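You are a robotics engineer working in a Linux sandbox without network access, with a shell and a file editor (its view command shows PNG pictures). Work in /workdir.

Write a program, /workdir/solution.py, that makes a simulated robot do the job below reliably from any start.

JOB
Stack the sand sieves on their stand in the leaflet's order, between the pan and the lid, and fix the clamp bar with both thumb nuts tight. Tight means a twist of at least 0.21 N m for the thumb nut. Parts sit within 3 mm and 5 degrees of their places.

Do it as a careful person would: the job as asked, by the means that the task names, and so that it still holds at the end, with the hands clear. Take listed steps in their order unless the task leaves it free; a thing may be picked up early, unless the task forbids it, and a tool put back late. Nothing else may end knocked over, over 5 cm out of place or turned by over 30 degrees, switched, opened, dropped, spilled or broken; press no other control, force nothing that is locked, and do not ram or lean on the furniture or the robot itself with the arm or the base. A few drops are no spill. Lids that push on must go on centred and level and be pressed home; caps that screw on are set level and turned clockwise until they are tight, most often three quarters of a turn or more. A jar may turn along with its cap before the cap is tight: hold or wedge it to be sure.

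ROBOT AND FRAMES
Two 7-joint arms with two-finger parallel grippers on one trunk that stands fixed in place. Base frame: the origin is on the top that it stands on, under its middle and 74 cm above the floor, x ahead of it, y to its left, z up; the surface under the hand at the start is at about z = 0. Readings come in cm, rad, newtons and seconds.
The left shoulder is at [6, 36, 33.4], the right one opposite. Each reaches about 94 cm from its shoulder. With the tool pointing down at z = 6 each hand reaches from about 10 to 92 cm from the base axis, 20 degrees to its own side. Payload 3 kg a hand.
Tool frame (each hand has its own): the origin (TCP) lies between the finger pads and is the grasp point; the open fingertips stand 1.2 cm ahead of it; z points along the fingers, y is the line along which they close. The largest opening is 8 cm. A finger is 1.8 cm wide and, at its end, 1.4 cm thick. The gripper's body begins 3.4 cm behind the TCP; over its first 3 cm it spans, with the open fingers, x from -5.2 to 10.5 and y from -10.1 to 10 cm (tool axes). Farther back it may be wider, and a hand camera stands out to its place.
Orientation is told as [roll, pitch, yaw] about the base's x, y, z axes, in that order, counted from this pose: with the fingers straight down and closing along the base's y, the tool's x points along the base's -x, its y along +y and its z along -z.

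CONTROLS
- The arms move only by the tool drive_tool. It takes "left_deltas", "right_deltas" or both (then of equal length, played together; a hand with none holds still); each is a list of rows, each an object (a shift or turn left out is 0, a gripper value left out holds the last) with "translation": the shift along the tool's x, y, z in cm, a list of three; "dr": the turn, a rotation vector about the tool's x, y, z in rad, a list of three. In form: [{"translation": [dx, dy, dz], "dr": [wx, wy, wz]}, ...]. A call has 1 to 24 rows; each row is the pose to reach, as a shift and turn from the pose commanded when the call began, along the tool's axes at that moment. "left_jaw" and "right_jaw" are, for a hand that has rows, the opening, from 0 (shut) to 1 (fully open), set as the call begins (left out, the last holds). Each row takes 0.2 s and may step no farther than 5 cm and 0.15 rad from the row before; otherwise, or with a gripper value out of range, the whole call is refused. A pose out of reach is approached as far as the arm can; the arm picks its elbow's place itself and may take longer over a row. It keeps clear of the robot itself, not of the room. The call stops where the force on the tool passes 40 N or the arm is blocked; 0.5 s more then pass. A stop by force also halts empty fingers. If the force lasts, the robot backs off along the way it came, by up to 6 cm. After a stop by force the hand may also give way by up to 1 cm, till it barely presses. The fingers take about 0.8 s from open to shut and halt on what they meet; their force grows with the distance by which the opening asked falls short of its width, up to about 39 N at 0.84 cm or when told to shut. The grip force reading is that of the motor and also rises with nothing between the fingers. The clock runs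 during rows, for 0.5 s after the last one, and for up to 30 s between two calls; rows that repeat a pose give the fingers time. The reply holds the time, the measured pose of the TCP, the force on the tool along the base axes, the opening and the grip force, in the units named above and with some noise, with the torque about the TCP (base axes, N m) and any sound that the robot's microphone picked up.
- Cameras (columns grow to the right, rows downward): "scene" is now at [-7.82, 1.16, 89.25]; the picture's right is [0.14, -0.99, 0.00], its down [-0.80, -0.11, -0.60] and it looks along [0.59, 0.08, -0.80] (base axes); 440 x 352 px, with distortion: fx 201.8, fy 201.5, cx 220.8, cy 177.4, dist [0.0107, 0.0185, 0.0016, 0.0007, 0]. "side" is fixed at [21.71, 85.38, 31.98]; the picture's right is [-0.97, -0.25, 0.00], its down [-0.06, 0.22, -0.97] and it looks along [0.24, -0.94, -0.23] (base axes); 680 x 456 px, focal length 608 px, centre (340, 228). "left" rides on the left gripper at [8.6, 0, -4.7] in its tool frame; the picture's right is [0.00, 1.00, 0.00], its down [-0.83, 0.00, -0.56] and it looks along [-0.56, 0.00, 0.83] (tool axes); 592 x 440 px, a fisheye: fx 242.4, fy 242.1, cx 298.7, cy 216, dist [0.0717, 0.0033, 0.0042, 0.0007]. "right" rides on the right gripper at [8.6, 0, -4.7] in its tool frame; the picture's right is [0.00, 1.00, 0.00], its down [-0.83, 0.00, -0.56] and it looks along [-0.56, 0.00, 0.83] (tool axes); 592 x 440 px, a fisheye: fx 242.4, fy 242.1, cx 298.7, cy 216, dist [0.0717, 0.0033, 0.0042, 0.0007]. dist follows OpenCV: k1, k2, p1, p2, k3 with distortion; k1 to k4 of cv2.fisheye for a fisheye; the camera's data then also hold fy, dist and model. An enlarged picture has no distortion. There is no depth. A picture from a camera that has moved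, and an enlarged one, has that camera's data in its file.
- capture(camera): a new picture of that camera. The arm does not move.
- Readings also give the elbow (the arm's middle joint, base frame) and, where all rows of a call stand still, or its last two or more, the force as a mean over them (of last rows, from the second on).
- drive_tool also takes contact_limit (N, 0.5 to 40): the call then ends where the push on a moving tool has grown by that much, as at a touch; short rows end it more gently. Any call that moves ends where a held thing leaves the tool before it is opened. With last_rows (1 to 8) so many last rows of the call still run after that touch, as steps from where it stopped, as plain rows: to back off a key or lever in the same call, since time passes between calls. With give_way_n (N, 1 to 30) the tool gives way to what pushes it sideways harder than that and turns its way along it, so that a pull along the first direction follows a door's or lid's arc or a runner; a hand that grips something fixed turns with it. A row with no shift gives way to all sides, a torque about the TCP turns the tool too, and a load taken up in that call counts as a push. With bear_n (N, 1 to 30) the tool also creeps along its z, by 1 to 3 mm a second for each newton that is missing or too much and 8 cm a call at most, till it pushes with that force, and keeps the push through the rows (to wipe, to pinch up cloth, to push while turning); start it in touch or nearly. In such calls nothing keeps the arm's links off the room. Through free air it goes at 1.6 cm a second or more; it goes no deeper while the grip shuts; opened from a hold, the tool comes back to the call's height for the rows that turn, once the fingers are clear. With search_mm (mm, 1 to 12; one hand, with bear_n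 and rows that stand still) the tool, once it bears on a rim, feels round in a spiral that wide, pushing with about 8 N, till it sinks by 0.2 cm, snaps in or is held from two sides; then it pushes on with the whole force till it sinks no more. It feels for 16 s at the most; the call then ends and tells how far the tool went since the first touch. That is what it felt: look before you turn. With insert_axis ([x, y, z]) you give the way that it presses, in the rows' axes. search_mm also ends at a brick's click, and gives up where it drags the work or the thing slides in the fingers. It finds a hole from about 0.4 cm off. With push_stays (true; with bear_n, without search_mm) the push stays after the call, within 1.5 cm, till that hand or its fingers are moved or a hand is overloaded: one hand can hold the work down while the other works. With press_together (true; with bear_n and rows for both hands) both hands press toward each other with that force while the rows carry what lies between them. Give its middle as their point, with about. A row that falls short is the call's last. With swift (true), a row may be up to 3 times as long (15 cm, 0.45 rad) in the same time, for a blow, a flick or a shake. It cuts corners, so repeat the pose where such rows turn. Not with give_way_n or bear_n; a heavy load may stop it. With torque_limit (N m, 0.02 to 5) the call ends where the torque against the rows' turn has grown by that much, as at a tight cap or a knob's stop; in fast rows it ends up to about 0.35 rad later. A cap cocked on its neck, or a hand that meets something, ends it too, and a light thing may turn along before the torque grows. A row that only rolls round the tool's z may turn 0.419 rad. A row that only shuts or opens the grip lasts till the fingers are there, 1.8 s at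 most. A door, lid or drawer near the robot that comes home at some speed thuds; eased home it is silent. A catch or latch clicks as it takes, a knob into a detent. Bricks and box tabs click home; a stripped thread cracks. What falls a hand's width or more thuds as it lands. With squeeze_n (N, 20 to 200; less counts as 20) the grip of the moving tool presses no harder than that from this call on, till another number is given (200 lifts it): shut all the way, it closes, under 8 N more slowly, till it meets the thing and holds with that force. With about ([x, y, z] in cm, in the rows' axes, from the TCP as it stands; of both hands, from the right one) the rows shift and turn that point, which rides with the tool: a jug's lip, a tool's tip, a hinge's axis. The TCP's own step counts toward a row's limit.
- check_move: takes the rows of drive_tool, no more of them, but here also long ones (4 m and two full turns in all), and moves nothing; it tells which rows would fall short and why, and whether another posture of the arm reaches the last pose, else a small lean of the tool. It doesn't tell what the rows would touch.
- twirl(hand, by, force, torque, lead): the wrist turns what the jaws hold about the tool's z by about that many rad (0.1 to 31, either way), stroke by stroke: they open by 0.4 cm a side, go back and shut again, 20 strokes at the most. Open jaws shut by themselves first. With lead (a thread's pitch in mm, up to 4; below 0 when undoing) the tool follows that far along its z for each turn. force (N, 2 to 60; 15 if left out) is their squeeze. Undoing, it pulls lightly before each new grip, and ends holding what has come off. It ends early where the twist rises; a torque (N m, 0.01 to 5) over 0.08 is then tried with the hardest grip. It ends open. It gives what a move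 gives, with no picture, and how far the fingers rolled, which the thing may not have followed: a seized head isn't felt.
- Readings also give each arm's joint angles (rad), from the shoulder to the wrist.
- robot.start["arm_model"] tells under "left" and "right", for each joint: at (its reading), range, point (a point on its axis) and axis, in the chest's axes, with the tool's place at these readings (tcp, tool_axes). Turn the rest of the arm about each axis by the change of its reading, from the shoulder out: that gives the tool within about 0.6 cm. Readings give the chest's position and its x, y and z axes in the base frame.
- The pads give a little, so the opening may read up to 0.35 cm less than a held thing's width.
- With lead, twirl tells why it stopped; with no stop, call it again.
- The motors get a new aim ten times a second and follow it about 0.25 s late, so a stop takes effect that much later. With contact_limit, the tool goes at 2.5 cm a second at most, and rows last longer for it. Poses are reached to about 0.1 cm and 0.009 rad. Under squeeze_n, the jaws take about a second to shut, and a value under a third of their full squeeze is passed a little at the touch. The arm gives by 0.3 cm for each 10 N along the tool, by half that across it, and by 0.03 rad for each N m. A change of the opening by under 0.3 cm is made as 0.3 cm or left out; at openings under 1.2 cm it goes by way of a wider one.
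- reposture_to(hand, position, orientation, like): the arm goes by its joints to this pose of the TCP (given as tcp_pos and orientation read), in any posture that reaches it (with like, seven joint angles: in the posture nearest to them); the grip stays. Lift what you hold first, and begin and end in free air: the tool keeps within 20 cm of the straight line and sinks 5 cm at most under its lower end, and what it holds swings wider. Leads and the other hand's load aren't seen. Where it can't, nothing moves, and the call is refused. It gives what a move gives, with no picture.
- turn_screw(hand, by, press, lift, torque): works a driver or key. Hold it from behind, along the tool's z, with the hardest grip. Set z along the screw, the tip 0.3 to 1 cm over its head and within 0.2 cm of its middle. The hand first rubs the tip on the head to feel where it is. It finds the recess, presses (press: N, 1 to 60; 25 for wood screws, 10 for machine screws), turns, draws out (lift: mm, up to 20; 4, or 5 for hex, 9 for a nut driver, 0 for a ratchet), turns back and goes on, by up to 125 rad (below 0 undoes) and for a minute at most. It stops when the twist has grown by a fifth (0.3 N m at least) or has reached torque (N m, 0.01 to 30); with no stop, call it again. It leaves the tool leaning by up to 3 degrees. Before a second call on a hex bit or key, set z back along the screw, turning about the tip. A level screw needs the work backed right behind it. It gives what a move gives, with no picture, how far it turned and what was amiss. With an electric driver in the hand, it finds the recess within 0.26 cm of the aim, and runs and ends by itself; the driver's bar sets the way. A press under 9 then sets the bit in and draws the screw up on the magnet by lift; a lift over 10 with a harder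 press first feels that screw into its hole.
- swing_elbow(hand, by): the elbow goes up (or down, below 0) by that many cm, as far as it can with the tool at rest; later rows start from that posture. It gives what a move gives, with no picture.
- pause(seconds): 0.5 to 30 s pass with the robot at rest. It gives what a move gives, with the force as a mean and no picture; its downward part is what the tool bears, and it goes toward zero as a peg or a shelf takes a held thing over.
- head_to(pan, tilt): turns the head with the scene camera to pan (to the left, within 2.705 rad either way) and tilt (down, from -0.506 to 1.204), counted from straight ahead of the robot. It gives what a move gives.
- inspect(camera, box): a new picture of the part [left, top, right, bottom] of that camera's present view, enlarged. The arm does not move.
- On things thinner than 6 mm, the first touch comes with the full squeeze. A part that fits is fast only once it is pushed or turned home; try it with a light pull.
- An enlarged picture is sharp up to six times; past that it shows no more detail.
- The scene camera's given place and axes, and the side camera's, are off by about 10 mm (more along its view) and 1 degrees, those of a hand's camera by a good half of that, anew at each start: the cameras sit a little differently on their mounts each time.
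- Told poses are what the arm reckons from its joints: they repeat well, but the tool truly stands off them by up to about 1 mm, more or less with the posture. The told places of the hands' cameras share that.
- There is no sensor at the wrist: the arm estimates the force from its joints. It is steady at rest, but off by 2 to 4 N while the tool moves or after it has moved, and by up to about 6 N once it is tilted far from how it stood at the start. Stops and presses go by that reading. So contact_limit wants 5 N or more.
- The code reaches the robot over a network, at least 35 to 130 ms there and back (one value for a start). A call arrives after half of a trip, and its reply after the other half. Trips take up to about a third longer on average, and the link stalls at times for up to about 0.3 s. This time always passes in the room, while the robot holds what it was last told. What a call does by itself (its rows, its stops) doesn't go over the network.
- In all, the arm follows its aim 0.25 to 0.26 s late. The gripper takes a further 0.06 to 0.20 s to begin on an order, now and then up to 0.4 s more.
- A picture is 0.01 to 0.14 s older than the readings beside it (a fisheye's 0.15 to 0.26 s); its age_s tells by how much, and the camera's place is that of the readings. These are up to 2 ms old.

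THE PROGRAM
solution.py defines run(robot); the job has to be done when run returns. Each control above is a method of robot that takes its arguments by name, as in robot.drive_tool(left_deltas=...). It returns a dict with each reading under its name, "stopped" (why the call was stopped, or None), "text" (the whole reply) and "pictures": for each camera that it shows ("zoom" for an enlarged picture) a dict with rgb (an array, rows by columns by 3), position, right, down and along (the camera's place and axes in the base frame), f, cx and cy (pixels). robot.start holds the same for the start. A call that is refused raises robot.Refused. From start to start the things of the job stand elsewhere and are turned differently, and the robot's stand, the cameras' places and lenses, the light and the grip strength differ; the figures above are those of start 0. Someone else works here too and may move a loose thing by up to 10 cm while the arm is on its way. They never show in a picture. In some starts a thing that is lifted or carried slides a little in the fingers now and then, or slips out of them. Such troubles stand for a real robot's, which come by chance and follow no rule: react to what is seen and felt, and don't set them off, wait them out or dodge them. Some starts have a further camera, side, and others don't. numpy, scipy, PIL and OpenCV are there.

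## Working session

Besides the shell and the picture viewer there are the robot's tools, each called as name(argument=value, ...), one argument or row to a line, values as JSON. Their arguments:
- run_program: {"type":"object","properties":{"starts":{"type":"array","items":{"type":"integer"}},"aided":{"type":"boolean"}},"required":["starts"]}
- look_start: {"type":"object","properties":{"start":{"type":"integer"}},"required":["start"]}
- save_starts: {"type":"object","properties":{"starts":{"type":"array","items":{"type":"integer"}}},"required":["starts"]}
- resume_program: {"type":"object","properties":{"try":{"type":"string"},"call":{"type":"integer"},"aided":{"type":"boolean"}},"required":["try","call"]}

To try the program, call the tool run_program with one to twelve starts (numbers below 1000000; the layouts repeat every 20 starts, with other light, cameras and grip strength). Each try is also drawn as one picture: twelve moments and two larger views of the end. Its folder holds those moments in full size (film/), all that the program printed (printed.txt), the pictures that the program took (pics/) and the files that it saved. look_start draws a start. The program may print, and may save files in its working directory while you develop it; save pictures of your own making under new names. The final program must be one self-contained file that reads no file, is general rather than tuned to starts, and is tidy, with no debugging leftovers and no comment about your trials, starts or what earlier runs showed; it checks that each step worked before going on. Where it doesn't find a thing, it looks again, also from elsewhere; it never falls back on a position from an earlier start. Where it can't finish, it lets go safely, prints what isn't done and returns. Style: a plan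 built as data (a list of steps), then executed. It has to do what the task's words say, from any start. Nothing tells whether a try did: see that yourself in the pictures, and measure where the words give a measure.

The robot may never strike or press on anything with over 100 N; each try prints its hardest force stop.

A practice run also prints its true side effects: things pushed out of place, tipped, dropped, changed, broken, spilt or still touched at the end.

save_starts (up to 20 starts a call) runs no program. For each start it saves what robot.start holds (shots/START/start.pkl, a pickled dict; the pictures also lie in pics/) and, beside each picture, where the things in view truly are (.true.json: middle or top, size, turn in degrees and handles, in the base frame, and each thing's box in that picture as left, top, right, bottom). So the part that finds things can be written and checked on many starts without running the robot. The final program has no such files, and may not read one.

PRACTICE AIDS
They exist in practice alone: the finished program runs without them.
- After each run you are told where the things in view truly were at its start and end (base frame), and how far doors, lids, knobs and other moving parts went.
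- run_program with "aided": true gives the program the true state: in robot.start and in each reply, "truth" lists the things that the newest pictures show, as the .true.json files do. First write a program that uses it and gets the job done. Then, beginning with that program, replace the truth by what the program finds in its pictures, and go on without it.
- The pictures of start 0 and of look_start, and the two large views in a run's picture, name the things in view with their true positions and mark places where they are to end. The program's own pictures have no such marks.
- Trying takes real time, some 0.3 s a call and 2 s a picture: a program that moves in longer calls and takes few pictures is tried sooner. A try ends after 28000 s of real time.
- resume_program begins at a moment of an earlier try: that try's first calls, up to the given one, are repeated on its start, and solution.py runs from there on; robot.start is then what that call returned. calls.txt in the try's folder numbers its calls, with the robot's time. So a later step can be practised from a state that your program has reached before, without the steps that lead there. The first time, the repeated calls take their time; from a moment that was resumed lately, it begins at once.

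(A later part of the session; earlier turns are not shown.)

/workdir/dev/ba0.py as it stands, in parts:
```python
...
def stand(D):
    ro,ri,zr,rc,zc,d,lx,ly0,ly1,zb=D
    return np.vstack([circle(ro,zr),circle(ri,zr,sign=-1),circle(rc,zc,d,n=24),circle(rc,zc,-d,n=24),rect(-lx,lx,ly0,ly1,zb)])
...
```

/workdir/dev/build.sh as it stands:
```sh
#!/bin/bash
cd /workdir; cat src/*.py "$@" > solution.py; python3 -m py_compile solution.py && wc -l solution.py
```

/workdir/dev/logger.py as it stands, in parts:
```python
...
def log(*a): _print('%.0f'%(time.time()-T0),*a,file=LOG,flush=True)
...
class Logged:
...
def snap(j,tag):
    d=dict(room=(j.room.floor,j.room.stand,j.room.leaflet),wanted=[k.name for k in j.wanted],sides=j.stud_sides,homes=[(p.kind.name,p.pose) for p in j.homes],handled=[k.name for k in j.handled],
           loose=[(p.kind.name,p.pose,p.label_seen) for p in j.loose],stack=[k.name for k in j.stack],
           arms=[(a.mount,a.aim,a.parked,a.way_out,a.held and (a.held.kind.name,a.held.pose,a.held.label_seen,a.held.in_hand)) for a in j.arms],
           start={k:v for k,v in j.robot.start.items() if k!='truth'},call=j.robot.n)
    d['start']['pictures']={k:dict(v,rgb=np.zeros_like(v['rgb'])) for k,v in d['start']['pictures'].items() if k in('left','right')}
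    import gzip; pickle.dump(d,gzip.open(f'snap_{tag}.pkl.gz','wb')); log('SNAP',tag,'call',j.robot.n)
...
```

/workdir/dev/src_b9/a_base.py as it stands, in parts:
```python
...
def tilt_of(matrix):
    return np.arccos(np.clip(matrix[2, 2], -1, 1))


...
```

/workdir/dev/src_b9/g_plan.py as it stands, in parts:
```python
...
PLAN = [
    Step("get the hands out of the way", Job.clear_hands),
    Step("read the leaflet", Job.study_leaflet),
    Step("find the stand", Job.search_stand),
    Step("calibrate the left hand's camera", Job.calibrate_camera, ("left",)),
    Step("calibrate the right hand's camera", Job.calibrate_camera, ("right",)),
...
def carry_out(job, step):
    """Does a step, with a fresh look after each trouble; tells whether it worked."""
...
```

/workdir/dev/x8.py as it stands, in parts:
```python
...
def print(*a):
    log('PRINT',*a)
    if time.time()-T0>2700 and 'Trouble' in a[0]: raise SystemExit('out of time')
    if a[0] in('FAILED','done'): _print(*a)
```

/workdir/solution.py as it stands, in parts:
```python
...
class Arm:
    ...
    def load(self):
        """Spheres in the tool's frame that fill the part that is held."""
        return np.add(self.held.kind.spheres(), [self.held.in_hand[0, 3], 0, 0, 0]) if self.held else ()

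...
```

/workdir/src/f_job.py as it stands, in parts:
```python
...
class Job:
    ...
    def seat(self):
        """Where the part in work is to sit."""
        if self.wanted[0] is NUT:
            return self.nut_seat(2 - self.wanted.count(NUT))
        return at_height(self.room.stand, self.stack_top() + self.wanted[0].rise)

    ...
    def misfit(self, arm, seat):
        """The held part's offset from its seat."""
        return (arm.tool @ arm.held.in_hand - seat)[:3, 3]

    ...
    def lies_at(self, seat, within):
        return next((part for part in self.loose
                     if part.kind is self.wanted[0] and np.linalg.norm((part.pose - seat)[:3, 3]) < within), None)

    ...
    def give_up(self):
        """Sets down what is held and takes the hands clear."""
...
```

run_program(
  starts=[52,54,55,56,57,58,59,60,61,62,63,64],
)

```text
start 52: the program ran to its end; ended at 1150 s after 581 calls; force stops 0; side effects: none; picture: runs/042_start52/film.png
truly, at the start (base frame, cm): sieve stand middle [33.7, 1.8, 9.6], turned -91.0 degrees; sieve pan middle [30.2, -23.0, 2.1], turned -92.0 degrees; blue sieve middle [43.0, 19.3, 2.2], turned -94.0 degrees; green sieve middle [31.2, 34.8, 2.2], turned -94.0 degrees; yellow sieve middle [46.0, 32.2, 2.2], turned -77.0 degrees; purple sieve middle [30.1, 20.8, 2.2], turned -94.0 degrees; red sieve middle [37.6, 27.3, 2.2], turned -94.0 degrees; sieve lid middle [29.7, -35.0, 2.3], turned -92.0 degrees; clamp bar middle [43.9, -29.6, 2.3], turned -92.0 degrees; thumb nut middle [37.4, -24.8, 1.7], turned -92.0 degrees; thumb nut middle [37.1, -33.8, 1.7], turned -92.0 degrees; sieve leaflet middle [63.0, -0.5, 13.3], turned -90.0 degrees; sieve board middle [37.6, 27.3, 0.5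], turned -94.0 degrees; clamp board middle [35.9, -29.3, 1.0], turned -92.0 degrees
truly, at the end (base frame, cm): sieve stand middle [33.6, 1.8, 9.6], turned -92.0 degrees; sieve pan middle [33.7, 1.7, 3.3], turned 107.0 degrees; blue sieve middle [33.7, 1.8, 5.2], turned -91.0 degrees; green sieve middle [33.8, 1.7, 7.2], turned 87.0 degrees; yellow sieve middle [33.8, 1.7, 9.1], turned -93.0 degrees; purple sieve middle [33.8, 1.7, 11.1], turned 87.0 degrees; red sieve middle [33.8, 1.6, 13.1], turned -88.0 degrees; sieve lid middle [33.8, 1.6, 15.2], turned 107.0 degrees; clamp bar middle [33.7, 1.8, 17.3], turned 88.0 degrees; thumb nut middle [33.5, -4.2, 18.8], turned -17.0 degrees; thumb nut middle [33.8, 7.8, 18.8], turned -104.0 degrees
Trouble in 'put on the lid': the lid does not sit square on the stand
Trouble in 'screw on the second thumb nut': the right hand stopped at [ 37.1 -33.8   7.7]: stopped in row 2 (right hand): the held thing left the tool; the commanded pose is now the measured one
The sieves are stacked and clamped.

start 54: the program ran to its end; ended at 1029 s after 525 calls; force stops 0; side effects: none; picture: runs/042_start54/film.png
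truly, at the start (base frame, cm): sieve stand middle [37.4, 2.7, 9.6], turned -74.0 degrees; sieve pan middle [30.6, -17.8, 2.1], turned -101.0 degrees; blue sieve middle [43.7, 26.1, 2.2], turned -95.0 degrees; green sieve middle [32.2, 41.8, 2.2], turned -95.0 degrees; yellow sieve middle [45.1, 41.1, 2.2], turned -95.0 degrees; purple sieve middle [30.8, 27.9, 2.2], turned -95.0 degrees; red sieve middle [38.5, 34.2, 2.2], turned -95.0 degrees; sieve lid middle [28.3, -29.5, 2.3], turned -101.0 degrees; clamp bar middle [43.2, -26.4, 2.3], turned -101.0 degrees; thumb nut middle [37.2, -22.1, 1.7], turned -85.0 degrees; thumb nut middle [35.7, -29.5, 1.7], turned -101.0 degrees; sieve leaflet middle [63.0, 4.5, 13.3], turned -90.0 degrees; sieve board middle [38.5, 34.2, 0.5], turned -95.0 degrees; clamp board middle [35.4, -24.8, 1.0], turned -101.0 degrees
truly, at the end (base frame, cm): sieve stand middle [37.3, 2.7, 9.6], turned -74.0 degrees; sieve pan middle [37.4, 2.7, 3.3], turned 13.0 degrees; blue sieve middle [37.4, 2.7, 5.2], turned -73.0 degrees; green sieve middle [37.4, 2.7, 7.2], turned -74.0 degrees; yellow sieve middle [37.4, 2.7, 9.1], turned 106.0 degrees; purple sieve middle [37.5, 2.7, 11.1], turned 105.0 degrees; red sieve middle [37.4, 2.6, 13.1], turned 107.0 degrees; sieve lid middle [37.4, 2.6, 15.2], turned 87.0 degrees; clamp bar middle [37.4, 2.7, 17.3], turned -74.0 degrees; thumb nut middle [39.0, -3.1, 18.8], turned -112.0 degrees; thumb nut middle [35.7, 8.4, 18.8], turned 112.0 degrees
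The sieves are stacked and clamped.

start 55: the program ran to its end; ended at 1067 s after 549 calls; force stops 0; side effects: none; picture: runs/042_start55/film.png
truly, at the start (base frame, cm): sieve stand middle [32.8, -2.6, 9.6], turned -97.0 degrees; sieve pan middle [30.0, -21.6, 2.1], turned -99.0 degrees; blue sieve middle [42.1, 15.8, 2.2], turned -98.0 degrees; green sieve middle [31.1, 31.9, 2.2], turned -98.0 degrees; yellow sieve middle [44.1, 30.7, 2.2], turned -98.0 degrees; purple sieve middle [29.3, 18.0, 2.2], turned -98.0 degrees; red sieve middle [37.2, 24.1, 2.2], turned -98.0 degrees; sieve lid middle [26.7, -33.4, 2.3], turned -109.0 degrees; clamp bar middle [42.8, -29.8, 2.3], turned -99.0 degrees; thumb nut middle [37.0, -24.3, 1.7], turned -99.0 degrees; thumb nut middle [35.5, -33.1, 1.7], turned -99.0 degrees; sieve leaflet middle [61.9, 2.6, 13.3], turned -90.0 degrees; clamp board middle [34.9, -28.5, 1.0], turned -99.0 degrees; sieve board middle [37.2, 24.1, 0.5], turned -98.0 degrees
truly, at the end (base frame, cm): sieve stand middle [32.8, -2.7, 9.6], turned -98.0 degrees; sieve pan middle [32.9, -2.7, 3.3], turned 115.0 degrees; blue sieve middle [32.8, -2.7, 5.2], turned -97.0 degrees; green sieve middle [32.8, -2.7, 7.2], turned 82.0 degrees; yellow sieve middle [32.9, -2.7, 9.1], turned -98.0 degrees; purple sieve middle [32.8, -2.7, 11.1], turned 82.0 degrees; red sieve middle [32.8, -2.7, 13.1], turned -99.0 degrees; sieve lid middle [32.8, -2.8, 15.2], turned 45.0 degrees; clamp bar middle [32.9, -2.7, 17.3], turned -98.0 degrees; thumb nut middle [32.0, -8.6, 18.8], turned -98.0 degrees; thumb nut middle [33.6, 3.3, 18.8], turned 65.0 degrees
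The sieves are stacked and clamped.

start 56: the program ran to its end; ended at 1089 s after 515 calls; force stops 0; side effects: none; picture: runs/042_start56/film.png
truly, at the start (base frame, cm): sieve stand middle [35.5, -6.5, 9.6], turned -81.0 degrees; sieve pan middle [32.6, -26.4, 2.1], turned -95.0 degrees; blue sieve middle [43.5, 16.9, 2.2], turned -81.0 degrees; green sieve middle [28.3, 29.1, 2.2], turned -81.0 degrees; yellow sieve middle [41.1, 31.7, 2.2], turned -81.0 degrees; purple sieve middle [30.6, 15.3, 2.2], turned -81.0 degrees; red sieve middle [36.3, 23.3, 2.2], turned -81.0 degrees; sieve lid middle [31.5, -38.4, 2.3], turned -95.0 degrees; clamp bar middle [46.0, -33.7, 2.3], turned -95.0 degrees; thumb nut middle [41.8, -27.0, 1.7], turned -46.0 degrees; thumb nut middle [38.9, -37.6, 1.7], turned -95.0 degrees; sieve leaflet middle [63.0, -5.5, 13.3], turned -90.0 degrees; clamp board middle [38.0, -33.0, 1.0], turned -95.0 degrees; sieve board middle [36.3, 23.3, 0.5], turned -81.0 degrees
truly, at the end (base frame, cm): sieve stand middle [35.4, -6.6, 9.6], turned -81.0 degrees; sieve pan middle [35.5, -6.6, 3.3], turned 175.0 degrees; blue sieve middle [35.5, -6.6, 5.2], turned -81.0 degrees; green sieve middle [35.4, -6.7, 7.2], turned 99.0 degrees; yellow sieve middle [35.5, -6.6, 9.1], turned -81.0 degrees; purple sieve middle [35.5, -6.7, 11.1], turned -80.0 degrees; red sieve middle [35.5, -6.7, 13.1], turned -81.0 degrees; sieve lid middle [35.5, -6.8, 15.2], turned 174.0 degrees; clamp bar middle [35.5, -6.6, 17.3], turned -82.0 degrees; thumb nut middle [36.3, -12.6, 18.8], turned -50.0 degrees; thumb nut middle [34.5, -0.7, 18.8], turned -8.0 degrees
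The sieves are stacked and clamped.

start 57: the program ran to its end; ended at 1031 s after 530 calls; force stops 0; side effects: none; picture: runs/042_start57/film.png
truly, at the start (base frame, cm): sieve stand middle [29.5, -6.9, 9.6], turned -102.0 degrees; sieve pan middle [28.1, -25.5, 2.1], turned -98.0 degrees; blue sieve middle [40.2, 12.1, 2.2], turned -14.0 degrees; green sieve middle [31.6, 27.9, 2.2], turned -35.0 degrees; yellow sieve middle [40.7, 28.2, 2.2], turned -64.0 degrees; purple sieve middle [26.4, 13.8, 2.2], turned -100.0 degrees; red sieve middle [34.5, 19.5, 2.2], turned -100.0 degrees; sieve lid middle [26.4, -37.4, 2.3], turned -98.0 degrees; clamp bar middle [41.1, -33.5, 2.3], turned -98.0 degrees; thumb nut middle [33.8, -29.9, 1.7], turned 177.0 degrees; thumb nut middle [34.7, -35.1, 1.7], turned -119.0 degrees; sieve leaflet middle [61.5, -3.9, 13.3], turned -94.0 degrees; clamp board middle [33.2, -32.3, 1.0], turned -98.0 degrees; sieve board middle [34.5, 19.5, 0.5], turned -100.0 degrees
truly, at the end (base frame, cm): sieve stand middle [29.5, -6.9, 9.6], turned -103.0 degrees; sieve pan middle [29.5, -6.8, 3.3], turned 171.0 degrees; blue sieve middle [29.5, -6.9, 5.2], turned -103.0 degrees; green sieve middle [29.5, -6.9, 7.2], turned 86.0 degrees; yellow sieve middle [29.5, -6.9, 9.1], turned -89.0 degrees; purple sieve middle [29.5, -6.9, 11.1], turned 83.0 degrees; red sieve middle [29.5, -6.9, 13.1], turned -102.0 degrees; sieve lid middle [29.5, -6.9, 15.2], turned 170.0 degrees; clamp bar middle [29.6, -6.8, 17.3], turned -103.0 degrees; thumb nut middle [28.1, -12.7, 18.8], turned -29.0 degrees; thumb nut middle [30.8, -1.0, 18.8], turned -162.0 degrees
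The sieves are stacked and clamped.

start 58: the program ran to its end; ended at 1253 s after 648 calls; force stops 0; side effects: none; picture: runs/042_start58/film.png
truly, at the start (base frame, cm): sieve stand middle [35.5, -0.3, 9.6], turned -81.0 degrees; sieve pan middle [29.7, -23.5, 2.1], turned -105.0 degrees; blue sieve middle [45.1, 20.6, 2.2], turned -87.0 degrees; green sieve middle [31.3, 34.3, 2.2], turned -87.0 degrees; yellow sieve middle [42.9, 35.7, 2.2], turned 168.0 degrees; purple sieve middle [30.3, 19.9, 2.2], turned 2.0 degrees; red sieve middle [38.7, 27.8, 2.2], turned -87.0 degrees; sieve lid middle [26.7, -35.1, 2.3], turned -105.0 degrees; clamp bar middle [41.8, -32.8, 2.3], turned -105.0 degrees; thumb nut middle [36.4, -26.8, 1.7], turned -105.0 degrees; thumb nut middle [34.1, -35.5, 1.7], turned -105.0 degrees; sieve board middle [38.7, 27.8, 0.5], turned -87.0 degrees; sieve leaflet middle [63.1, -0.3, 13.3], turned -90.0 degrees; clamp board middle [34.0, -30.8, 1.0], turned -105.0 degrees
truly, at the end (base frame, cm): sieve stand middle [35.4, -0.4, 9.6], turned -82.0 degrees; sieve pan middle [35.3, -0.4, 3.3], turned 1.0 degrees; blue sieve middle [35.4, -0.4, 5.2], turned -82.0 degrees; green sieve middle [35.4, -0.4, 7.2], turned 98.0 degrees; yellow sieve middle [35.4, -0.4, 9.1], turned 98.0 degrees; purple sieve middle [35.4, -0.4, 11.1], turned 99.0 degrees; red sieve middle [35.3, -0.5, 13.1], turned 97.0 degrees; sieve lid middle [35.3, -0.5, 15.2], turned 81.0 degrees; clamp bar middle [35.4, -0.4, 17.3], turned -82.0 degrees; thumb nut middle [36.2, -6.3, 18.8], turned -82.0 degrees; thumb nut middle [34.6, 5.6, 18.8], turned 79.0 degrees
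Trouble in 'stack the leaflet's sieve no. 3': the left hand stopped at [42.9 35.8 10.5]: stopped in row 3 (left hand): the held thing left the tool; the commanded pose is now the measured one
Trouble in 'stack the leaflet's sieve no. 5': the left hand stopped at [38.7 27.8 10.5]: stopped in row 3 (left hand): the held thing left the tool; the commanded pose is now the measured one
Trouble in 'screw on the second thumb nut': the right hand stopped at [ 34.1 -35.6  10.5]: stopped in row 3 (right hand): the held thing left the tool; the commanded pose is now the measured one
The sieves are stacked and clamped.

start 59: the program ran to its end; ended at 1171 s after 566 calls; force stops 0; side effects: none; picture: runs/042_start59/film.png
truly, at the start (base frame, cm): sieve stand middle [27.4, 6.8, 9.6], turned -98.0 degrees; sieve pan middle [25.9, -15.8, 2.1], turned -152.0 degrees; blue sieve middle [38.7, 22.5, 2.2], turned -96.0 degrees; green sieve middle [27.2, 38.2, 2.2], turned -96.0 degrees; yellow sieve middle [41.4, 39.5, 2.2], turned 62.0 degrees; purple sieve middle [25.8, 24.2, 2.2], turned -96.0 degrees; red sieve middle [33.5, 30.5, 2.2], turned -96.0 degrees; sieve lid middle [22.3, -27.2, 2.3], turned -38.0 degrees; clamp bar middle [38.1, -24.7, 2.3], turned -99.0 degrees; thumb nut middle [32.2, -19.2, 1.7], turned -99.0 degrees; thumb nut middle [30.8, -28.1, 1.7], turned -99.0 degrees; sieve leaflet middle [58.1, 3.4, 13.3], turned -91.0 degrees; sieve board middle [33.5, 30.5, 0.5], turned -96.0 degrees
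truly, at the end (base frame, cm): sieve stand middle [27.3, 6.7, 9.6], turned -100.0 degrees; sieve pan middle [27.3, 6.7, 3.3], turned -20.0 degrees; blue sieve middle [27.3, 6.7, 5.2], turned -88.0 degrees; green sieve middle [27.3, 6.7, 7.2], turned 81.0 degrees; yellow sieve middle [27.3, 6.7, 9.1], turned 71.0 degrees; purple sieve middle [27.3, 6.8, 11.1], turned -101.0 degrees; red sieve middle [27.3, 6.7, 13.1], turned 86.0 degrees; sieve lid middle [27.3, 6.7, 15.2], turned 114.0 degrees; clamp bar middle [27.3, 6.7, 17.3], turned -100.0 degrees; thumb nut middle [26.2, 0.8, 18.8], turned -119.0 degrees; thumb nut middle [28.4, 12.7, 18.8], turned 108.0 degrees
Trouble in 'stack the leaflet's sieve no. 4': the left arm stopped at [42.2 11.9 24.9]: stopped (left hand): the held thing left the tool; the commanded pose is now the measured one
The sieves are stacked and clamped.

start 60: the program ran to its end; ended at 1019 s after 524 calls; force stops 0; side effects: none; picture: runs/042_start60/film.png
truly, at the start (base frame, cm): sieve stand middle [34.8, 1.3, 9.6], turned -100.0 degrees; sieve pan middle [27.3, -26.3, 2.1], turned -69.0 degrees; blue sieve middle [45.4, 20.8, 2.2], turned -17.0 degrees; green sieve middle [31.1, 34.3, 2.2], turned -92.0 degrees; yellow sieve middle [43.5, 35.7, 2.2], turned -150.0 degrees; purple sieve middle [30.5, 20.3, 2.2], turned -92.0 degrees; red sieve middle [37.8, 27.0, 2.2], turned -92.0 degrees; sieve lid middle [31.6, -37.5, 2.3], turned -69.0 degrees; clamp bar middle [42.6, -26.9, 2.3], turned -69.0 degrees; thumb nut middle [34.7, -25.1, 1.7], turned -69.0 degrees; thumb nut middle [39.0, -33.6, 1.7], turned -152.0 degrees; sieve leaflet middle [62.6, -6.5, 13.3], turned -90.0 degrees; sieve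 board middle [37.8, 27.0, 0.5], turned -92.0 degrees
truly, at the end (base frame, cm): sieve stand middle [34.7, 1.3, 9.6], turned -100.0 degrees; sieve pan middle [34.8, 1.3, 3.3], turned 102.0 degrees; blue sieve middle [34.7, 1.3, 5.2], turned -101.0 degrees; green sieve middle [34.7, 1.3, 7.2], turned 80.0 degrees; yellow sieve middle [34.7, 1.3, 9.1], turned 79.0 degrees; purple sieve middle [34.7, 1.3, 11.1], turned 79.0 degrees; red sieve middle [34.6, 1.3, 13.1], turned -101.0 degrees; sieve lid middle [34.6, 1.3, 15.2], turned -178.0 degrees; clamp bar middle [34.7, 1.4, 17.3], turned 80.0 degrees; thumb nut middle [35.8, 7.2, 18.8], turned 171.0 degrees; thumb nut middle [33.6, -4.6, 18.8], turned -136.0 degrees
The sieves are stacked and clamped.

start 61: the program ran to its end; ended at 1633 s after 775 calls; force stops 0; side effects: none; picture: runs/042_start61/film.png
truly, at the start (base frame, cm): sieve stand middle [24.2, -8.8, 9.6], turned -121.0 degrees; sieve pan middle [25.8, -31.9, 2.1], turned 168.0 degrees; blue sieve middle [35.6, 10.9, 2.2], turned -85.0 degrees; green sieve middle [21.4, 24.2, 2.2], turned -85.0 degrees; yellow sieve middle [34.3, 25.9, 2.2], turned -85.0 degrees; purple sieve middle [22.6, 10.2, 2.2], turned -85.0 degrees; red sieve middle [29.0, 17.8, 2.2], turned -85.0 degrees; sieve lid middle [22.2, -45.3, 2.3], turned 163.0 degrees; clamp bar middle [38.3, -39.7, 2.3], turned -93.0 degrees; thumb nut middle [31.9, -34.8, 1.7], turned -93.0 degrees; thumb nut middle [31.4, -43.8, 1.7], turned -93.0 degrees; sieve leaflet middle [56.3, -10.6, 13.3], turned -93.0 degrees; clamp board middle [30.3, -39.2, 1.0], turned -93.0 degrees; sieve board middle [29.0, 17.8, 0.5], turned -85.0 degrees
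truly, at the end (base frame, cm): sieve stand middle [24.1, -8.8, 9.6], turned -122.0 degrees; sieve pan middle [24.1, -8.8, 3.3], turned -48.0 degrees; blue sieve middle [24.1, -8.8, 5.2], turned -119.0 degrees; green sieve middle [24.1, -8.8, 7.2], turned 58.0 degrees; yellow sieve middle [24.1, -8.9, 9.1], turned 58.0 degrees; purple sieve middle [24.1, -8.9, 11.1], turned 58.0 degrees; red sieve middle [24.1, -9.0, 13.1], turned -123.0 degrees; sieve lid middle [24.1, -9.0, 15.2], turned 150.0 degrees; clamp bar middle [24.0, -8.8, 17.3], turned 58.0 degrees; thumb nut middle [20.9, -13.9, 18.8], turned -121.0 degrees; thumb nut middle [27.3, -3.7, 18.8], turned -26.0 degrees
Trouble in 'stack the leaflet's sieve no. 5': the right arm stopped at [34.6  6.6 27.9]: stopped (right hand): the held thing left the tool; the commanded pose is now the measured one
Trouble in 'screw on the second thumb nut': the right hand stopped at [ 31.4 -43.8  10.5]: stopped in row 3 (right hand): the held thing left the tool; the commanded pose is now the measured one
Trouble in 'screw on the second thumb nut': the hand met something on its way down to the thumb nut
Trouble in 'screw on the second thumb nut': the hand met something on its way down to the thumb nut
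Trouble in 'screw on the second thumb nut': the hand met something on its way down to the thumb nut
Trouble in 'screw on the second thumb nut': the hand met something on its way down to the thumb nut
The sieves are stacked and clamped.

start 62: the program ran to its end; ended at 1130 s after 579 calls; force stops 0; side effects: none; picture: runs/042_start62/film.png
truly, at the start (base frame, cm): sieve stand middle [37.5, 0.6, 9.6], turned -81.0 degrees; sieve pan middle [30.2, -22.8, 2.1], turned -107.0 degrees; blue sieve middle [38.4, 21.8, 2.2], turned -97.0 degrees; green sieve middle [27.1, 37.7, 2.2], turned -97.0 degrees; yellow sieve middle [40.1, 36.7, 2.2], turned -97.0 degrees; purple sieve middle [25.5, 23.8, 2.2], turned -97.0 degrees; red sieve middle [33.3, 30.0, 2.2], turned -97.0 degrees; sieve lid middle [25.5, -35.3, 2.3], turned 133.0 degrees; clamp bar middle [41.9, -32.6, 2.3], turned -107.0 degrees; thumb nut middle [37.3, -24.8, 1.7], turned 153.0 degrees; thumb nut middle [34.2, -35.0, 1.7], turned -107.0 degrees; sieve leaflet middle [61.7, -1.4, 13.3], turned -89.0 degrees; sieve board middle [33.3, 30.0, 0.5], turned -97.0 degrees; clamp board middle [34.3, -30.3, 1.0], turned -107.0 degrees
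truly, at the end (base frame, cm): sieve stand middle [37.3, 0.6, 9.6], turned -82.0 degrees; sieve pan middle [37.3, 0.6, 3.3], turned 113.0 degrees; blue sieve middle [37.3, 0.7, 5.2], turned -81.0 degrees; green sieve middle [37.3, 0.6, 7.2], turned 98.0 degrees; yellow sieve middle [37.3, 0.6, 9.1], turned -81.0 degrees; purple sieve middle [37.3, 0.6, 11.1], turned 98.0 degrees; red sieve middle [37.3, 0.5, 13.1], turned 98.0 degrees; sieve lid middle [37.4, 0.5, 15.2], turned -37.0 degrees; clamp bar middle [37.3, 0.6, 17.3], turned -82.0 degrees; thumb nut middle [38.2, -5.4, 18.8], turned 174.0 degrees; thumb nut middle [36.4, 6.5, 18.8], turned 172.0 degrees
Trouble in 'stack the leaflet's sieve no. 2': the left hand stopped at [27.1 37.8  6.3]: stopped in row 2 (left hand): the held thing left the tool; the commanded pose is now the measured one
The sieves are stacked and clamped.

start 63: the program ran to its end; ended at 1303 s after 619 calls; force stops 0; side effects: none; picture: runs/042_start63/film.png
truly, at the start (base frame, cm): sieve stand middle [34.0, 2.2, 9.6], turned -92.0 degrees; sieve pan middle [28.6, -16.3, 2.1], turned 134.0 degrees; blue sieve middle [41.0, 23.3, 2.2], turned -99.0 degrees; green sieve middle [30.4, 39.6, 2.2], turned -99.0 degrees; yellow sieve middle [43.3, 38.1, 2.2], turned -99.0 degrees; purple sieve middle [28.3, 25.8, 2.2], turned -99.0 degrees; red sieve middle [36.2, 31.7, 2.2], turned -99.0 degrees; sieve lid middle [30.1, -28.4, 2.3], turned -91.0 degrees; clamp bar middle [44.2, -22.6, 2.3], turned -91.0 degrees; thumb nut middle [37.6, -18.0, 1.7], turned -91.0 degrees; thumb nut middle [35.6, -28.5, 1.7], turned -2.0 degrees; sieve leaflet middle [62.3, 1.5, 13.3], turned -88.0 degrees; sieve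 board middle [36.2, 31.7, 0.5], turned -99.0 degrees; clamp board middle [36.2, -22.4, 1.0], turned -91.0 degrees
truly, at the end (base frame, cm): sieve stand middle [33.9, 2.2, 9.6], turned -92.0 degrees; sieve pan middle [33.9, 2.2, 3.3], turned -7.0 degrees; blue sieve middle [34.0, 2.2, 5.2], turned -88.0 degrees; green sieve middle [34.0, 2.2, 7.2], turned -97.0 degrees; yellow sieve middle [34.0, 2.2, 9.1], turned 89.0 degrees; purple sieve middle [33.9, 2.1, 11.1], turned 89.0 degrees; red sieve middle [33.9, 2.1, 13.1], turned 88.0 degrees; sieve lid middle [33.9, 2.1, 15.2], turned 128.0 degrees; clamp bar middle [33.8, 2.2, 17.3], turned -93.0 degrees; thumb nut middle [33.6, -3.8, 18.8], turned -105.0 degrees; thumb nut middle [34.1, 8.2, 18.8], turned -130.0 degrees
Trouble in 'stack the leaflet's sieve no. 1': the hand met something on its way down to the blue sieve
Trouble in 'stack the leaflet's sieve no. 5': the left arm stopped at [42.8 23.8 19.6]: stopped (left hand): the held thing left the tool; the commanded pose is now the measured one
The sieves are stacked and clamped.

start 64: the program ran to its end; ended at 1032 s after 543 calls; force stops 0; side effects: none; picture: runs/042_start64/film.png
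truly, at the start (base frame, cm): sieve stand middle [35.6, -6.8, 9.6], turned -89.0 degrees; sieve pan middle [31.0, -26.7, 2.1], turned 85.0 degrees; blue sieve middle [39.2, 15.5, 2.2], turned 166.0 degrees; green sieve middle [24.8, 27.8, 2.2], turned -78.0 degrees; yellow sieve middle [37.4, 30.9, 2.2], turned -78.0 degrees; purple sieve middle [27.6, 14.1, 2.2], turned -78.0 degrees; red sieve middle [33.1, 22.4, 2.2], turned -78.0 degrees; sieve lid middle [25.5, -39.0, 2.3], turned 115.0 degrees; clamp bar middle [42.3, -38.8, 2.3], turned -115.0 degrees; thumb nut middle [38.2, -31.9, 1.7], turned -115.0 degrees; thumb nut middle [34.4, -40.0, 1.7], turned -115.0 degrees; sieve leaflet middle [62.6, -3.1, 13.3], turned -90.0 degrees; clamp board middle [35.1, -35.4, 1.0], turned -115.0 degrees; sieve board middle [33.1, 22.4, 0.5], turned -78.0 degrees
truly, at the end (base frame, cm): sieve stand middle [35.6, -6.9, 9.6], turned -90.0 degrees; sieve pan middle [35.7, -6.9, 3.3], turned -13.0 degrees; blue sieve middle [35.7, -6.9, 5.2], turned 90.0 degrees; green sieve middle [35.7, -6.9, 7.2], turned 89.0 degrees; yellow sieve middle [35.6, -6.9, 9.1], turned -91.0 degrees; purple sieve middle [35.6, -6.9, 11.1], turned 90.0 degrees; red sieve middle [35.6, -6.9, 13.1], turned 90.0 degrees; sieve lid middle [35.6, -7.0, 15.2], turned 36.0 degrees; clamp bar middle [35.7, -6.9, 17.3], turned -90.0 degrees; thumb nut middle [35.6, -12.9, 18.8], turned -69.0 degrees; thumb nut middle [35.7, -0.9, 18.8], turned -147.0 degrees
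The sieves are stacked and clamped.
```

```bash
cd /workdir; cp solution.py dev/final_v3.py; cp -r src dev/src_b10; cat dev/x1.py; python3 -c "
import json,glob
t=json.load(open(glob.glob('shots/3/pics/*scene.true.json')[0])); print(t.keys()); print(t['things'][0]); print(t['things'][1])"; cat runs/042_start52/printed.txt; ls runs/042_start52/pics | tail -5; ls runs/042_start52/pics | wc -l
```

```text
def run(robot):
    go(Job(Logged(robot)))
dict_keys(['time_s', 'things'])
{'name': 'sieve stand', 'centre': [34.0, 2.2, 9.6], 'size': [16.5, 10.0, 19.2], 'yaw': -92.0, 'tilt': 0, 'foot_top_z': [0.0, 19.2], 'box': [206, 163, 236, 190]}
{'name': 'sieve pan', 'centre': [28.6, -16.3, 2.1], 'size': [5.5, 5.5, 2.4], 'yaw': 134.0, 'tilt': 0, 'foot_top_z': [0.9, 3.3], 'box': [247, 185, 258, 195]}
Trouble in 'put on the lid': the lid does not sit square on the stand
Trouble in 'screw on the second thumb nut': the right hand stopped at [ 37.1 -33.8   7.7]: stopped in row 2 (right hand): the held thing left the tool; the commanded pose is now the measured one
The sieves are stacked and clamped.
622_zoom.png
626_zoom.json
626_zoom.png
633_zoom.json
633_zoom.png
314
```

View /workdir/runs/042_start52/film.png

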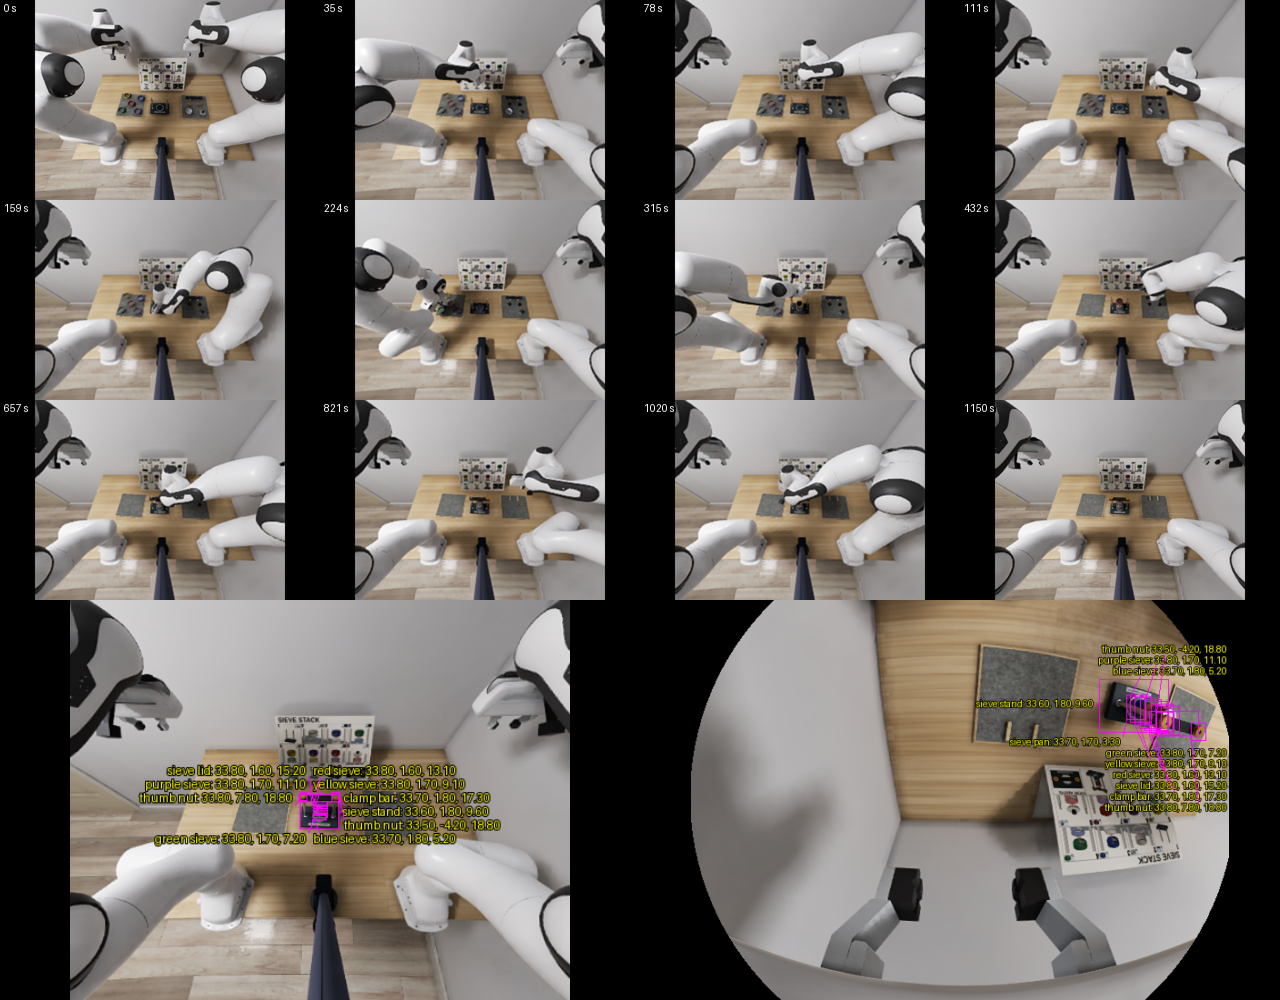

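```bash
cd /workdir; cat > dev/x9.py <<'E'
def stack_truth(j,tag):
    j.robot.capture(camera='scene')
    t=j.robot.truth; t=t['things'] if isinstance(t,dict) else t
    st=[x for x in t if x['name']=='sieve stand']
    if not st: return log('DRIFT',tag,'no stand')
    c=np.array(st[0]['centre'][:2])
    on=sorted([x for x in t if np.linalg.norm(np.array(x['centre'][:2])-c)<1.5 and x['name']!='sieve stand'],key=lambda x:x['centre'][2])
    log('DRIFT',tag,'stand',c,'believed',(j.room.stand[:2,3]-c).round(2),' '.join('%s%s'%(x['name'].replace('sieve ','')[:3],np.round((np.array(x['centre'][:2])-c)*10).astype(int).tolist()) for x in on))
_seated=Job.seated_part
def seated(self):
    p=self.lies_at(self.seat(),1)
    if p: log('MEAS',p.kind.name,(p.pose-self.seat())[:3,3],'tilt %.1f'%np.degrees(tilt_of(p.pose)))
    return _seated(self)
Job.seated_part=seated
_sight=Job.sight_seat
def sight(self,arm):
    s=_sight(self,arm); log('SIGHT',(s-self.seat())[:3,3]); return s
Job.sight_seat=sight
_let=Job.let_go
def let(self,arm):
    log('MISFIT',self.misfit(arm,self.seat())); _let(self,arm)
Job.let_go=let
_start=Job.start_nut
def start(self):
    n=_start(self); stack_truth(self,'started'); return n
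Job.start_nut=start
def run(robot):
    j=Job(Logged(robot))
    for n,step in enumerate(PLAN):
        log('STEP',n,step.goal)
        if not carry_out(j,step):
            j.give_up(); print('Not done from',n,step.goal); return
        if n>=5: stack_truth(j,n)
        snap(j,str(n+1))
    print('done',j.robot.n)
E
dev/build.sh dev/logger.py dev/x9.py
```

```text
2018 solution.py
```

run_program(
  starts=[52,56,61,62,63,64],
  aided=true,
)

```text
start 52: the program ran to its end; ended at 1004 s after 530 calls; force stops 0; side effects: none; picture: runs/043_start52/film.png
truly, at the start (base frame, cm): sieve stand middle [33.7, 1.8, 9.6], turned -91.0 degrees; sieve pan middle [30.2, -23.0, 2.1], turned -92.0 degrees; blue sieve middle [43.0, 19.3, 2.2], turned -94.0 degrees; green sieve middle [31.2, 34.8, 2.2], turned -94.0 degrees; yellow sieve middle [46.0, 32.2, 2.2], turned -77.0 degrees; purple sieve middle [30.1, 20.8, 2.2], turned -94.0 degrees; red sieve middle [37.6, 27.3, 2.2], turned -94.0 degrees; sieve lid middle [29.7, -35.0, 2.3], turned -92.0 degrees; clamp bar middle [43.9, -29.6, 2.3], turned -92.0 degrees; thumb nut middle [37.4, -24.8, 1.7], turned -92.0 degrees; thumb nut middle [37.1, -33.8, 1.7], turned -92.0 degrees; sieve leaflet middle [63.0, -0.5, 13.3], turned -90.0 degrees; sieve board middle [37.6, 27.3, 0.5], turned -94.0 degrees; clamp board middle [35.9, -29.3, 1.0], turned -92.0 degrees
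truly, at the end (base frame, cm): sieve stand middle [33.7, 1.8, 9.6], turned -91.0 degrees; sieve pan middle [33.7, 1.7, 3.3], turned 108.0 degrees; blue sieve middle [33.7, 1.7, 5.2], turned -90.0 degrees; green sieve middle [33.8, 1.7, 7.2], turned 89.0 degrees; yellow sieve middle [33.7, 1.7, 9.1], turned -92.0 degrees; purple sieve middle [33.7, 1.7, 11.1], turned 89.0 degrees; red sieve middle [33.7, 1.7, 13.1], turned -92.0 degrees; sieve lid middle [33.7, 1.7, 15.2], turned 107.0 degrees; clamp bar middle [33.7, 1.7, 17.3], turned -91.0 degrees; thumb nut middle [33.5, -4.2, 18.8], turned -90.0 degrees; thumb nut middle [33.8, 7.8, 18.8], turned 46.0 degrees
1837 done 526

start 56: the program ran to its end; ended at 1033 s after 523 calls; force stops 0; side effects: none; picture: runs/043_start56/film.png
truly, at the start (base frame, cm): sieve stand middle [35.5, -6.5, 9.6], turned -81.0 degrees; sieve pan middle [32.6, -26.4, 2.1], turned -95.0 degrees; blue sieve middle [43.5, 16.9, 2.2], turned -81.0 degrees; green sieve middle [28.3, 29.1, 2.2], turned -81.0 degrees; yellow sieve middle [41.1, 31.7, 2.2], turned -81.0 degrees; purple sieve middle [30.6, 15.3, 2.2], turned -81.0 degrees; red sieve middle [36.3, 23.3, 2.2], turned -81.0 degrees; sieve lid middle [31.5, -38.4, 2.3], turned -95.0 degrees; clamp bar middle [46.0, -33.7, 2.3], turned -95.0 degrees; thumb nut middle [41.8, -27.0, 1.7], turned -46.0 degrees; thumb nut middle [38.9, -37.6, 1.7], turned -95.0 degrees; sieve leaflet middle [63.0, -5.5, 13.3], turned -90.0 degrees; clamp board middle [38.0, -33.0, 1.0], turned -95.0 degrees; sieve board middle [36.3, 23.3, 0.5], turned -81.0 degrees
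truly, at the end (base frame, cm): sieve stand middle [35.5, -6.5, 9.6], turned -81.0 degrees; sieve pan middle [35.6, -6.5, 3.3], turned 175.0 degrees; blue sieve middle [35.6, -6.5, 5.2], turned -81.0 degrees; green sieve middle [35.6, -6.5, 7.2], turned 100.0 degrees; yellow sieve middle [35.6, -6.5, 9.1], turned 99.0 degrees; purple sieve middle [35.5, -6.5, 11.1], turned -80.0 degrees; red sieve middle [35.6, -6.5, 13.1], turned -81.0 degrees; sieve lid middle [35.5, -6.5, 15.2], turned 175.0 degrees; clamp bar middle [35.5, -6.5, 17.3], turned -81.0 degrees; thumb nut middle [36.5, -12.4, 18.8], turned -53.0 degrees; thumb nut middle [34.6, -0.6, 18.8], turned -11.0 degrees
1863 done 520

start 61: the program ran to its end; ended at 1297 s after 656 calls; force stops 0; side effects: none; picture: runs/043_start61/film.png
truly, at the start (base frame, cm): sieve stand middle [24.2, -8.8, 9.6], turned -121.0 degrees; sieve pan middle [25.8, -31.9, 2.1], turned 168.0 degrees; blue sieve middle [35.6, 10.9, 2.2], turned -85.0 degrees; green sieve middle [21.4, 24.2, 2.2], turned -85.0 degrees; yellow sieve middle [34.3, 25.9, 2.2], turned -85.0 degrees; purple sieve middle [22.6, 10.2, 2.2], turned -85.0 degrees; red sieve middle [29.0, 17.8, 2.2], turned -85.0 degrees; sieve lid middle [22.2, -45.3, 2.3], turned 163.0 degrees; clamp bar middle [38.3, -39.7, 2.3], turned -93.0 degrees; thumb nut middle [31.9, -34.8, 1.7], turned -93.0 degrees; thumb nut middle [31.4, -43.8, 1.7], turned -93.0 degrees; sieve leaflet middle [56.3, -10.6, 13.3], turned -93.0 degrees; clamp board middle [30.3, -39.2, 1.0], turned -93.0 degrees; sieve board middle [29.0, 17.8, 0.5], turned -85.0 degrees
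truly, at the end (base frame, cm): sieve stand middle [24.0, -8.8, 9.6], turned -122.0 degrees; sieve pan middle [24.0, -8.8, 3.3], turned -48.0 degrees; blue sieve middle [24.1, -8.8, 5.2], turned -121.0 degrees; green sieve middle [24.1, -8.8, 7.2], turned 58.0 degrees; yellow sieve middle [24.1, -8.8, 9.1], turned 58.0 degrees; purple sieve middle [24.1, -8.8, 11.1], turned 71.0 degrees; red sieve middle [24.1, -8.8, 13.1], turned -122.0 degrees; sieve lid middle [24.1, -8.8, 15.2], turned 93.0 degrees; clamp bar middle [24.0, -8.8, 17.3], turned 58.0 degrees; thumb nut middle [20.8, -13.8, 18.8], turned 14.0 degrees; thumb nut middle [27.2, -3.7, 18.8], turned 73.0 degrees
927 Trouble in 'screw on the first thumb nut': the left hand stopped at [ 31.9 -34.7  10.4]: stopped in row 3 (left hand): the held thing left the tool; the commanded pose is now the measured one
1534 Trouble in 'screw on the second thumb nut': the right arm stopped at [34.4 -7.2 23.7]: stopped (right hand): the held thing left the tool; the commanded pose is now the measured one
2177 done 649

start 62: the program ran to its end; ended at 1188 s after 616 calls; force stops 0; side effects: none; picture: runs/043_start62/film.png
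truly, at the start (base frame, cm): sieve stand middle [37.5, 0.6, 9.6], turned -81.0 degrees; sieve pan middle [30.2, -22.8, 2.1], turned -107.0 degrees; blue sieve middle [38.4, 21.8, 2.2], turned -97.0 degrees; green sieve middle [27.1, 37.7, 2.2], turned -97.0 degrees; yellow sieve middle [40.1, 36.7, 2.2], turned -97.0 degrees; purple sieve middle [25.5, 23.8, 2.2], turned -97.0 degrees; red sieve middle [33.3, 30.0, 2.2], turned -97.0 degrees; sieve lid middle [25.5, -35.3, 2.3], turned 133.0 degrees; clamp bar middle [41.9, -32.6, 2.3], turned -107.0 degrees; thumb nut middle [37.3, -24.8, 1.7], turned 153.0 degrees; thumb nut middle [34.2, -35.0, 1.7], turned -107.0 degrees; sieve leaflet middle [61.7, -1.4, 13.3], turned -89.0 degrees; sieve board middle [33.3, 30.0, 0.5], turned -97.0 degrees; clamp board middle [34.3, -30.3, 1.0], turned -107.0 degrees
truly, at the end (base frame, cm): sieve stand middle [37.4, 0.6, 9.6], turned -82.0 degrees; sieve pan middle [37.5, 0.6, 3.3], turned 123.0 degrees; blue sieve middle [37.4, 0.6, 5.2], turned 91.0 degrees; green sieve middle [37.4, 0.5, 7.2], turned -81.0 degrees; yellow sieve middle [37.4, 0.6, 9.1], turned 90.0 degrees; purple sieve middle [37.3, 0.6, 11.1], turned -65.0 degrees; red sieve middle [37.3, 0.6, 13.1], turned -97.0 degrees; sieve lid middle [37.3, 0.6, 15.2], turned -38.0 degrees; clamp bar middle [37.4, 0.6, 17.3], turned -82.0 degrees; thumb nut middle [38.2, -5.4, 18.8], turned 167.0 degrees; thumb nut middle [36.6, 6.5, 18.8], turned 177.0 degrees
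321 Trouble in 'stack the leaflet's sieve no. 1': the hand met something on its way down to the blue sieve
578 Trouble in 'stack the leaflet's sieve no. 3': the yellow sieve is not seen in the fingers
617 Trouble in 'stack the leaflet's sieve no. 3': the yellow sieve is not seen in the fingers
655 Trouble in 'stack the leaflet's sieve no. 3': the yellow sieve is not seen in the fingers
2073 done 610

start 63: the program ran to its end; ended at 1347 s after 671 calls; force stops 0; side effects: none; picture: runs/043_start63/film.png
truly, at the start (base frame, cm): sieve stand middle [34.0, 2.2, 9.6], turned -92.0 degrees; sieve pan middle [28.6, -16.3, 2.1], turned 134.0 degrees; blue sieve middle [41.0, 23.3, 2.2], turned -99.0 degrees; green sieve middle [30.4, 39.6, 2.2], turned -99.0 degrees; yellow sieve middle [43.3, 38.1, 2.2], turned -99.0 degrees; purple sieve middle [28.3, 25.8, 2.2], turned -99.0 degrees; red sieve middle [36.2, 31.7, 2.2], turned -99.0 degrees; sieve lid middle [30.1, -28.4, 2.3], turned -91.0 degrees; clamp bar middle [44.2, -22.6, 2.3], turned -91.0 degrees; thumb nut middle [37.6, -18.0, 1.7], turned -91.0 degrees; thumb nut middle [35.6, -28.5, 1.7], turned -2.0 degrees; sieve leaflet middle [62.3, 1.5, 13.3], turned -88.0 degrees; sieve board middle [36.2, 31.7, 0.5], turned -99.0 degrees; clamp board middle [36.2, -22.4, 1.0], turned -91.0 degrees
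truly, at the end (base frame, cm): sieve stand middle [33.9, 2.2, 9.6], turned -92.0 degrees; sieve pan middle [34.0, 2.2, 3.3], turned -14.0 degrees; blue sieve middle [34.0, 2.2, 5.2], turned -82.0 degrees; green sieve middle [34.0, 2.2, 7.2], turned -92.0 degrees; yellow sieve middle [34.0, 2.2, 9.1], turned 88.0 degrees; purple sieve middle [33.9, 2.2, 11.1], turned -91.0 degrees; red sieve middle [33.9, 2.2, 13.1], turned 88.0 degrees; sieve lid middle [33.9, 2.1, 15.2], turned 129.0 degrees; clamp bar middle [34.0, 2.2, 17.3], turned -92.0 degrees; thumb nut middle [33.8, -3.8, 18.8], turned -104.0 degrees; thumb nut middle [34.1, 8.2, 18.8], turned 134.0 degrees
502 Trouble in 'stack the leaflet's sieve no. 3': the left hand stopped at [43.3 38.2 10.5]: stopped in row 3 (left hand): the held thing left the tool; the commanded pose is now the measured one
1503 Trouble in 'screw on the second thumb nut': the right arm stopped at [ 41.3 -25.5  10.1]: stopped (right hand): the held thing left the tool; the commanded pose is now the measured one
1633 Trouble in 'screw on the second thumb nut': the hand met something on its way down to the thumb nut
2228 done 662

start 64: the program ran to its end; ended at 1011 s after 546 calls; force stops 0; side effects: none; picture: runs/043_start64/film.png
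truly, at the start (base frame, cm): sieve stand middle [35.6, -6.8, 9.6], turned -89.0 degrees; sieve pan middle [31.0, -26.7, 2.1], turned 85.0 degrees; blue sieve middle [39.2, 15.5, 2.2], turned 166.0 degrees; green sieve middle [24.8, 27.8, 2.2], turned -78.0 degrees; yellow sieve middle [37.4, 30.9, 2.2], turned -78.0 degrees; purple sieve middle [27.6, 14.1, 2.2], turned -78.0 degrees; red sieve middle [33.1, 22.4, 2.2], turned -78.0 degrees; sieve lid middle [25.5, -39.0, 2.3], turned 115.0 degrees; clamp bar middle [42.3, -38.8, 2.3], turned -115.0 degrees; thumb nut middle [38.2, -31.9, 1.7], turned -115.0 degrees; thumb nut middle [34.4, -40.0, 1.7], turned -115.0 degrees; sieve leaflet middle [62.6, -3.1, 13.3], turned -90.0 degrees; clamp board middle [35.1, -35.4, 1.0], turned -115.0 degrees; sieve board middle [33.1, 22.4, 0.5], turned -78.0 degrees
truly, at the end (base frame, cm): sieve stand middle [35.6, -6.9, 9.6], turned -90.0 degrees; sieve pan middle [35.6, -6.9, 3.3], turned -12.0 degrees; blue sieve middle [35.6, -6.9, 5.2], turned 90.0 degrees; green sieve middle [35.6, -6.9, 7.2], turned 90.0 degrees; yellow sieve middle [35.6, -6.9, 9.1], turned 90.0 degrees; purple sieve middle [35.6, -6.9, 11.1], turned 90.0 degrees; red sieve middle [35.6, -6.9, 13.1], turned 90.0 degrees; sieve lid middle [35.6, -7.0, 15.2], turned 37.0 degrees; clamp bar middle [35.6, -7.0, 17.3], turned -90.0 degrees; thumb nut middle [35.6, -12.9, 18.8], turned -64.0 degrees; thumb nut middle [35.5, -0.9, 18.8], turned -169.0 degrees
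1803 done 539
```

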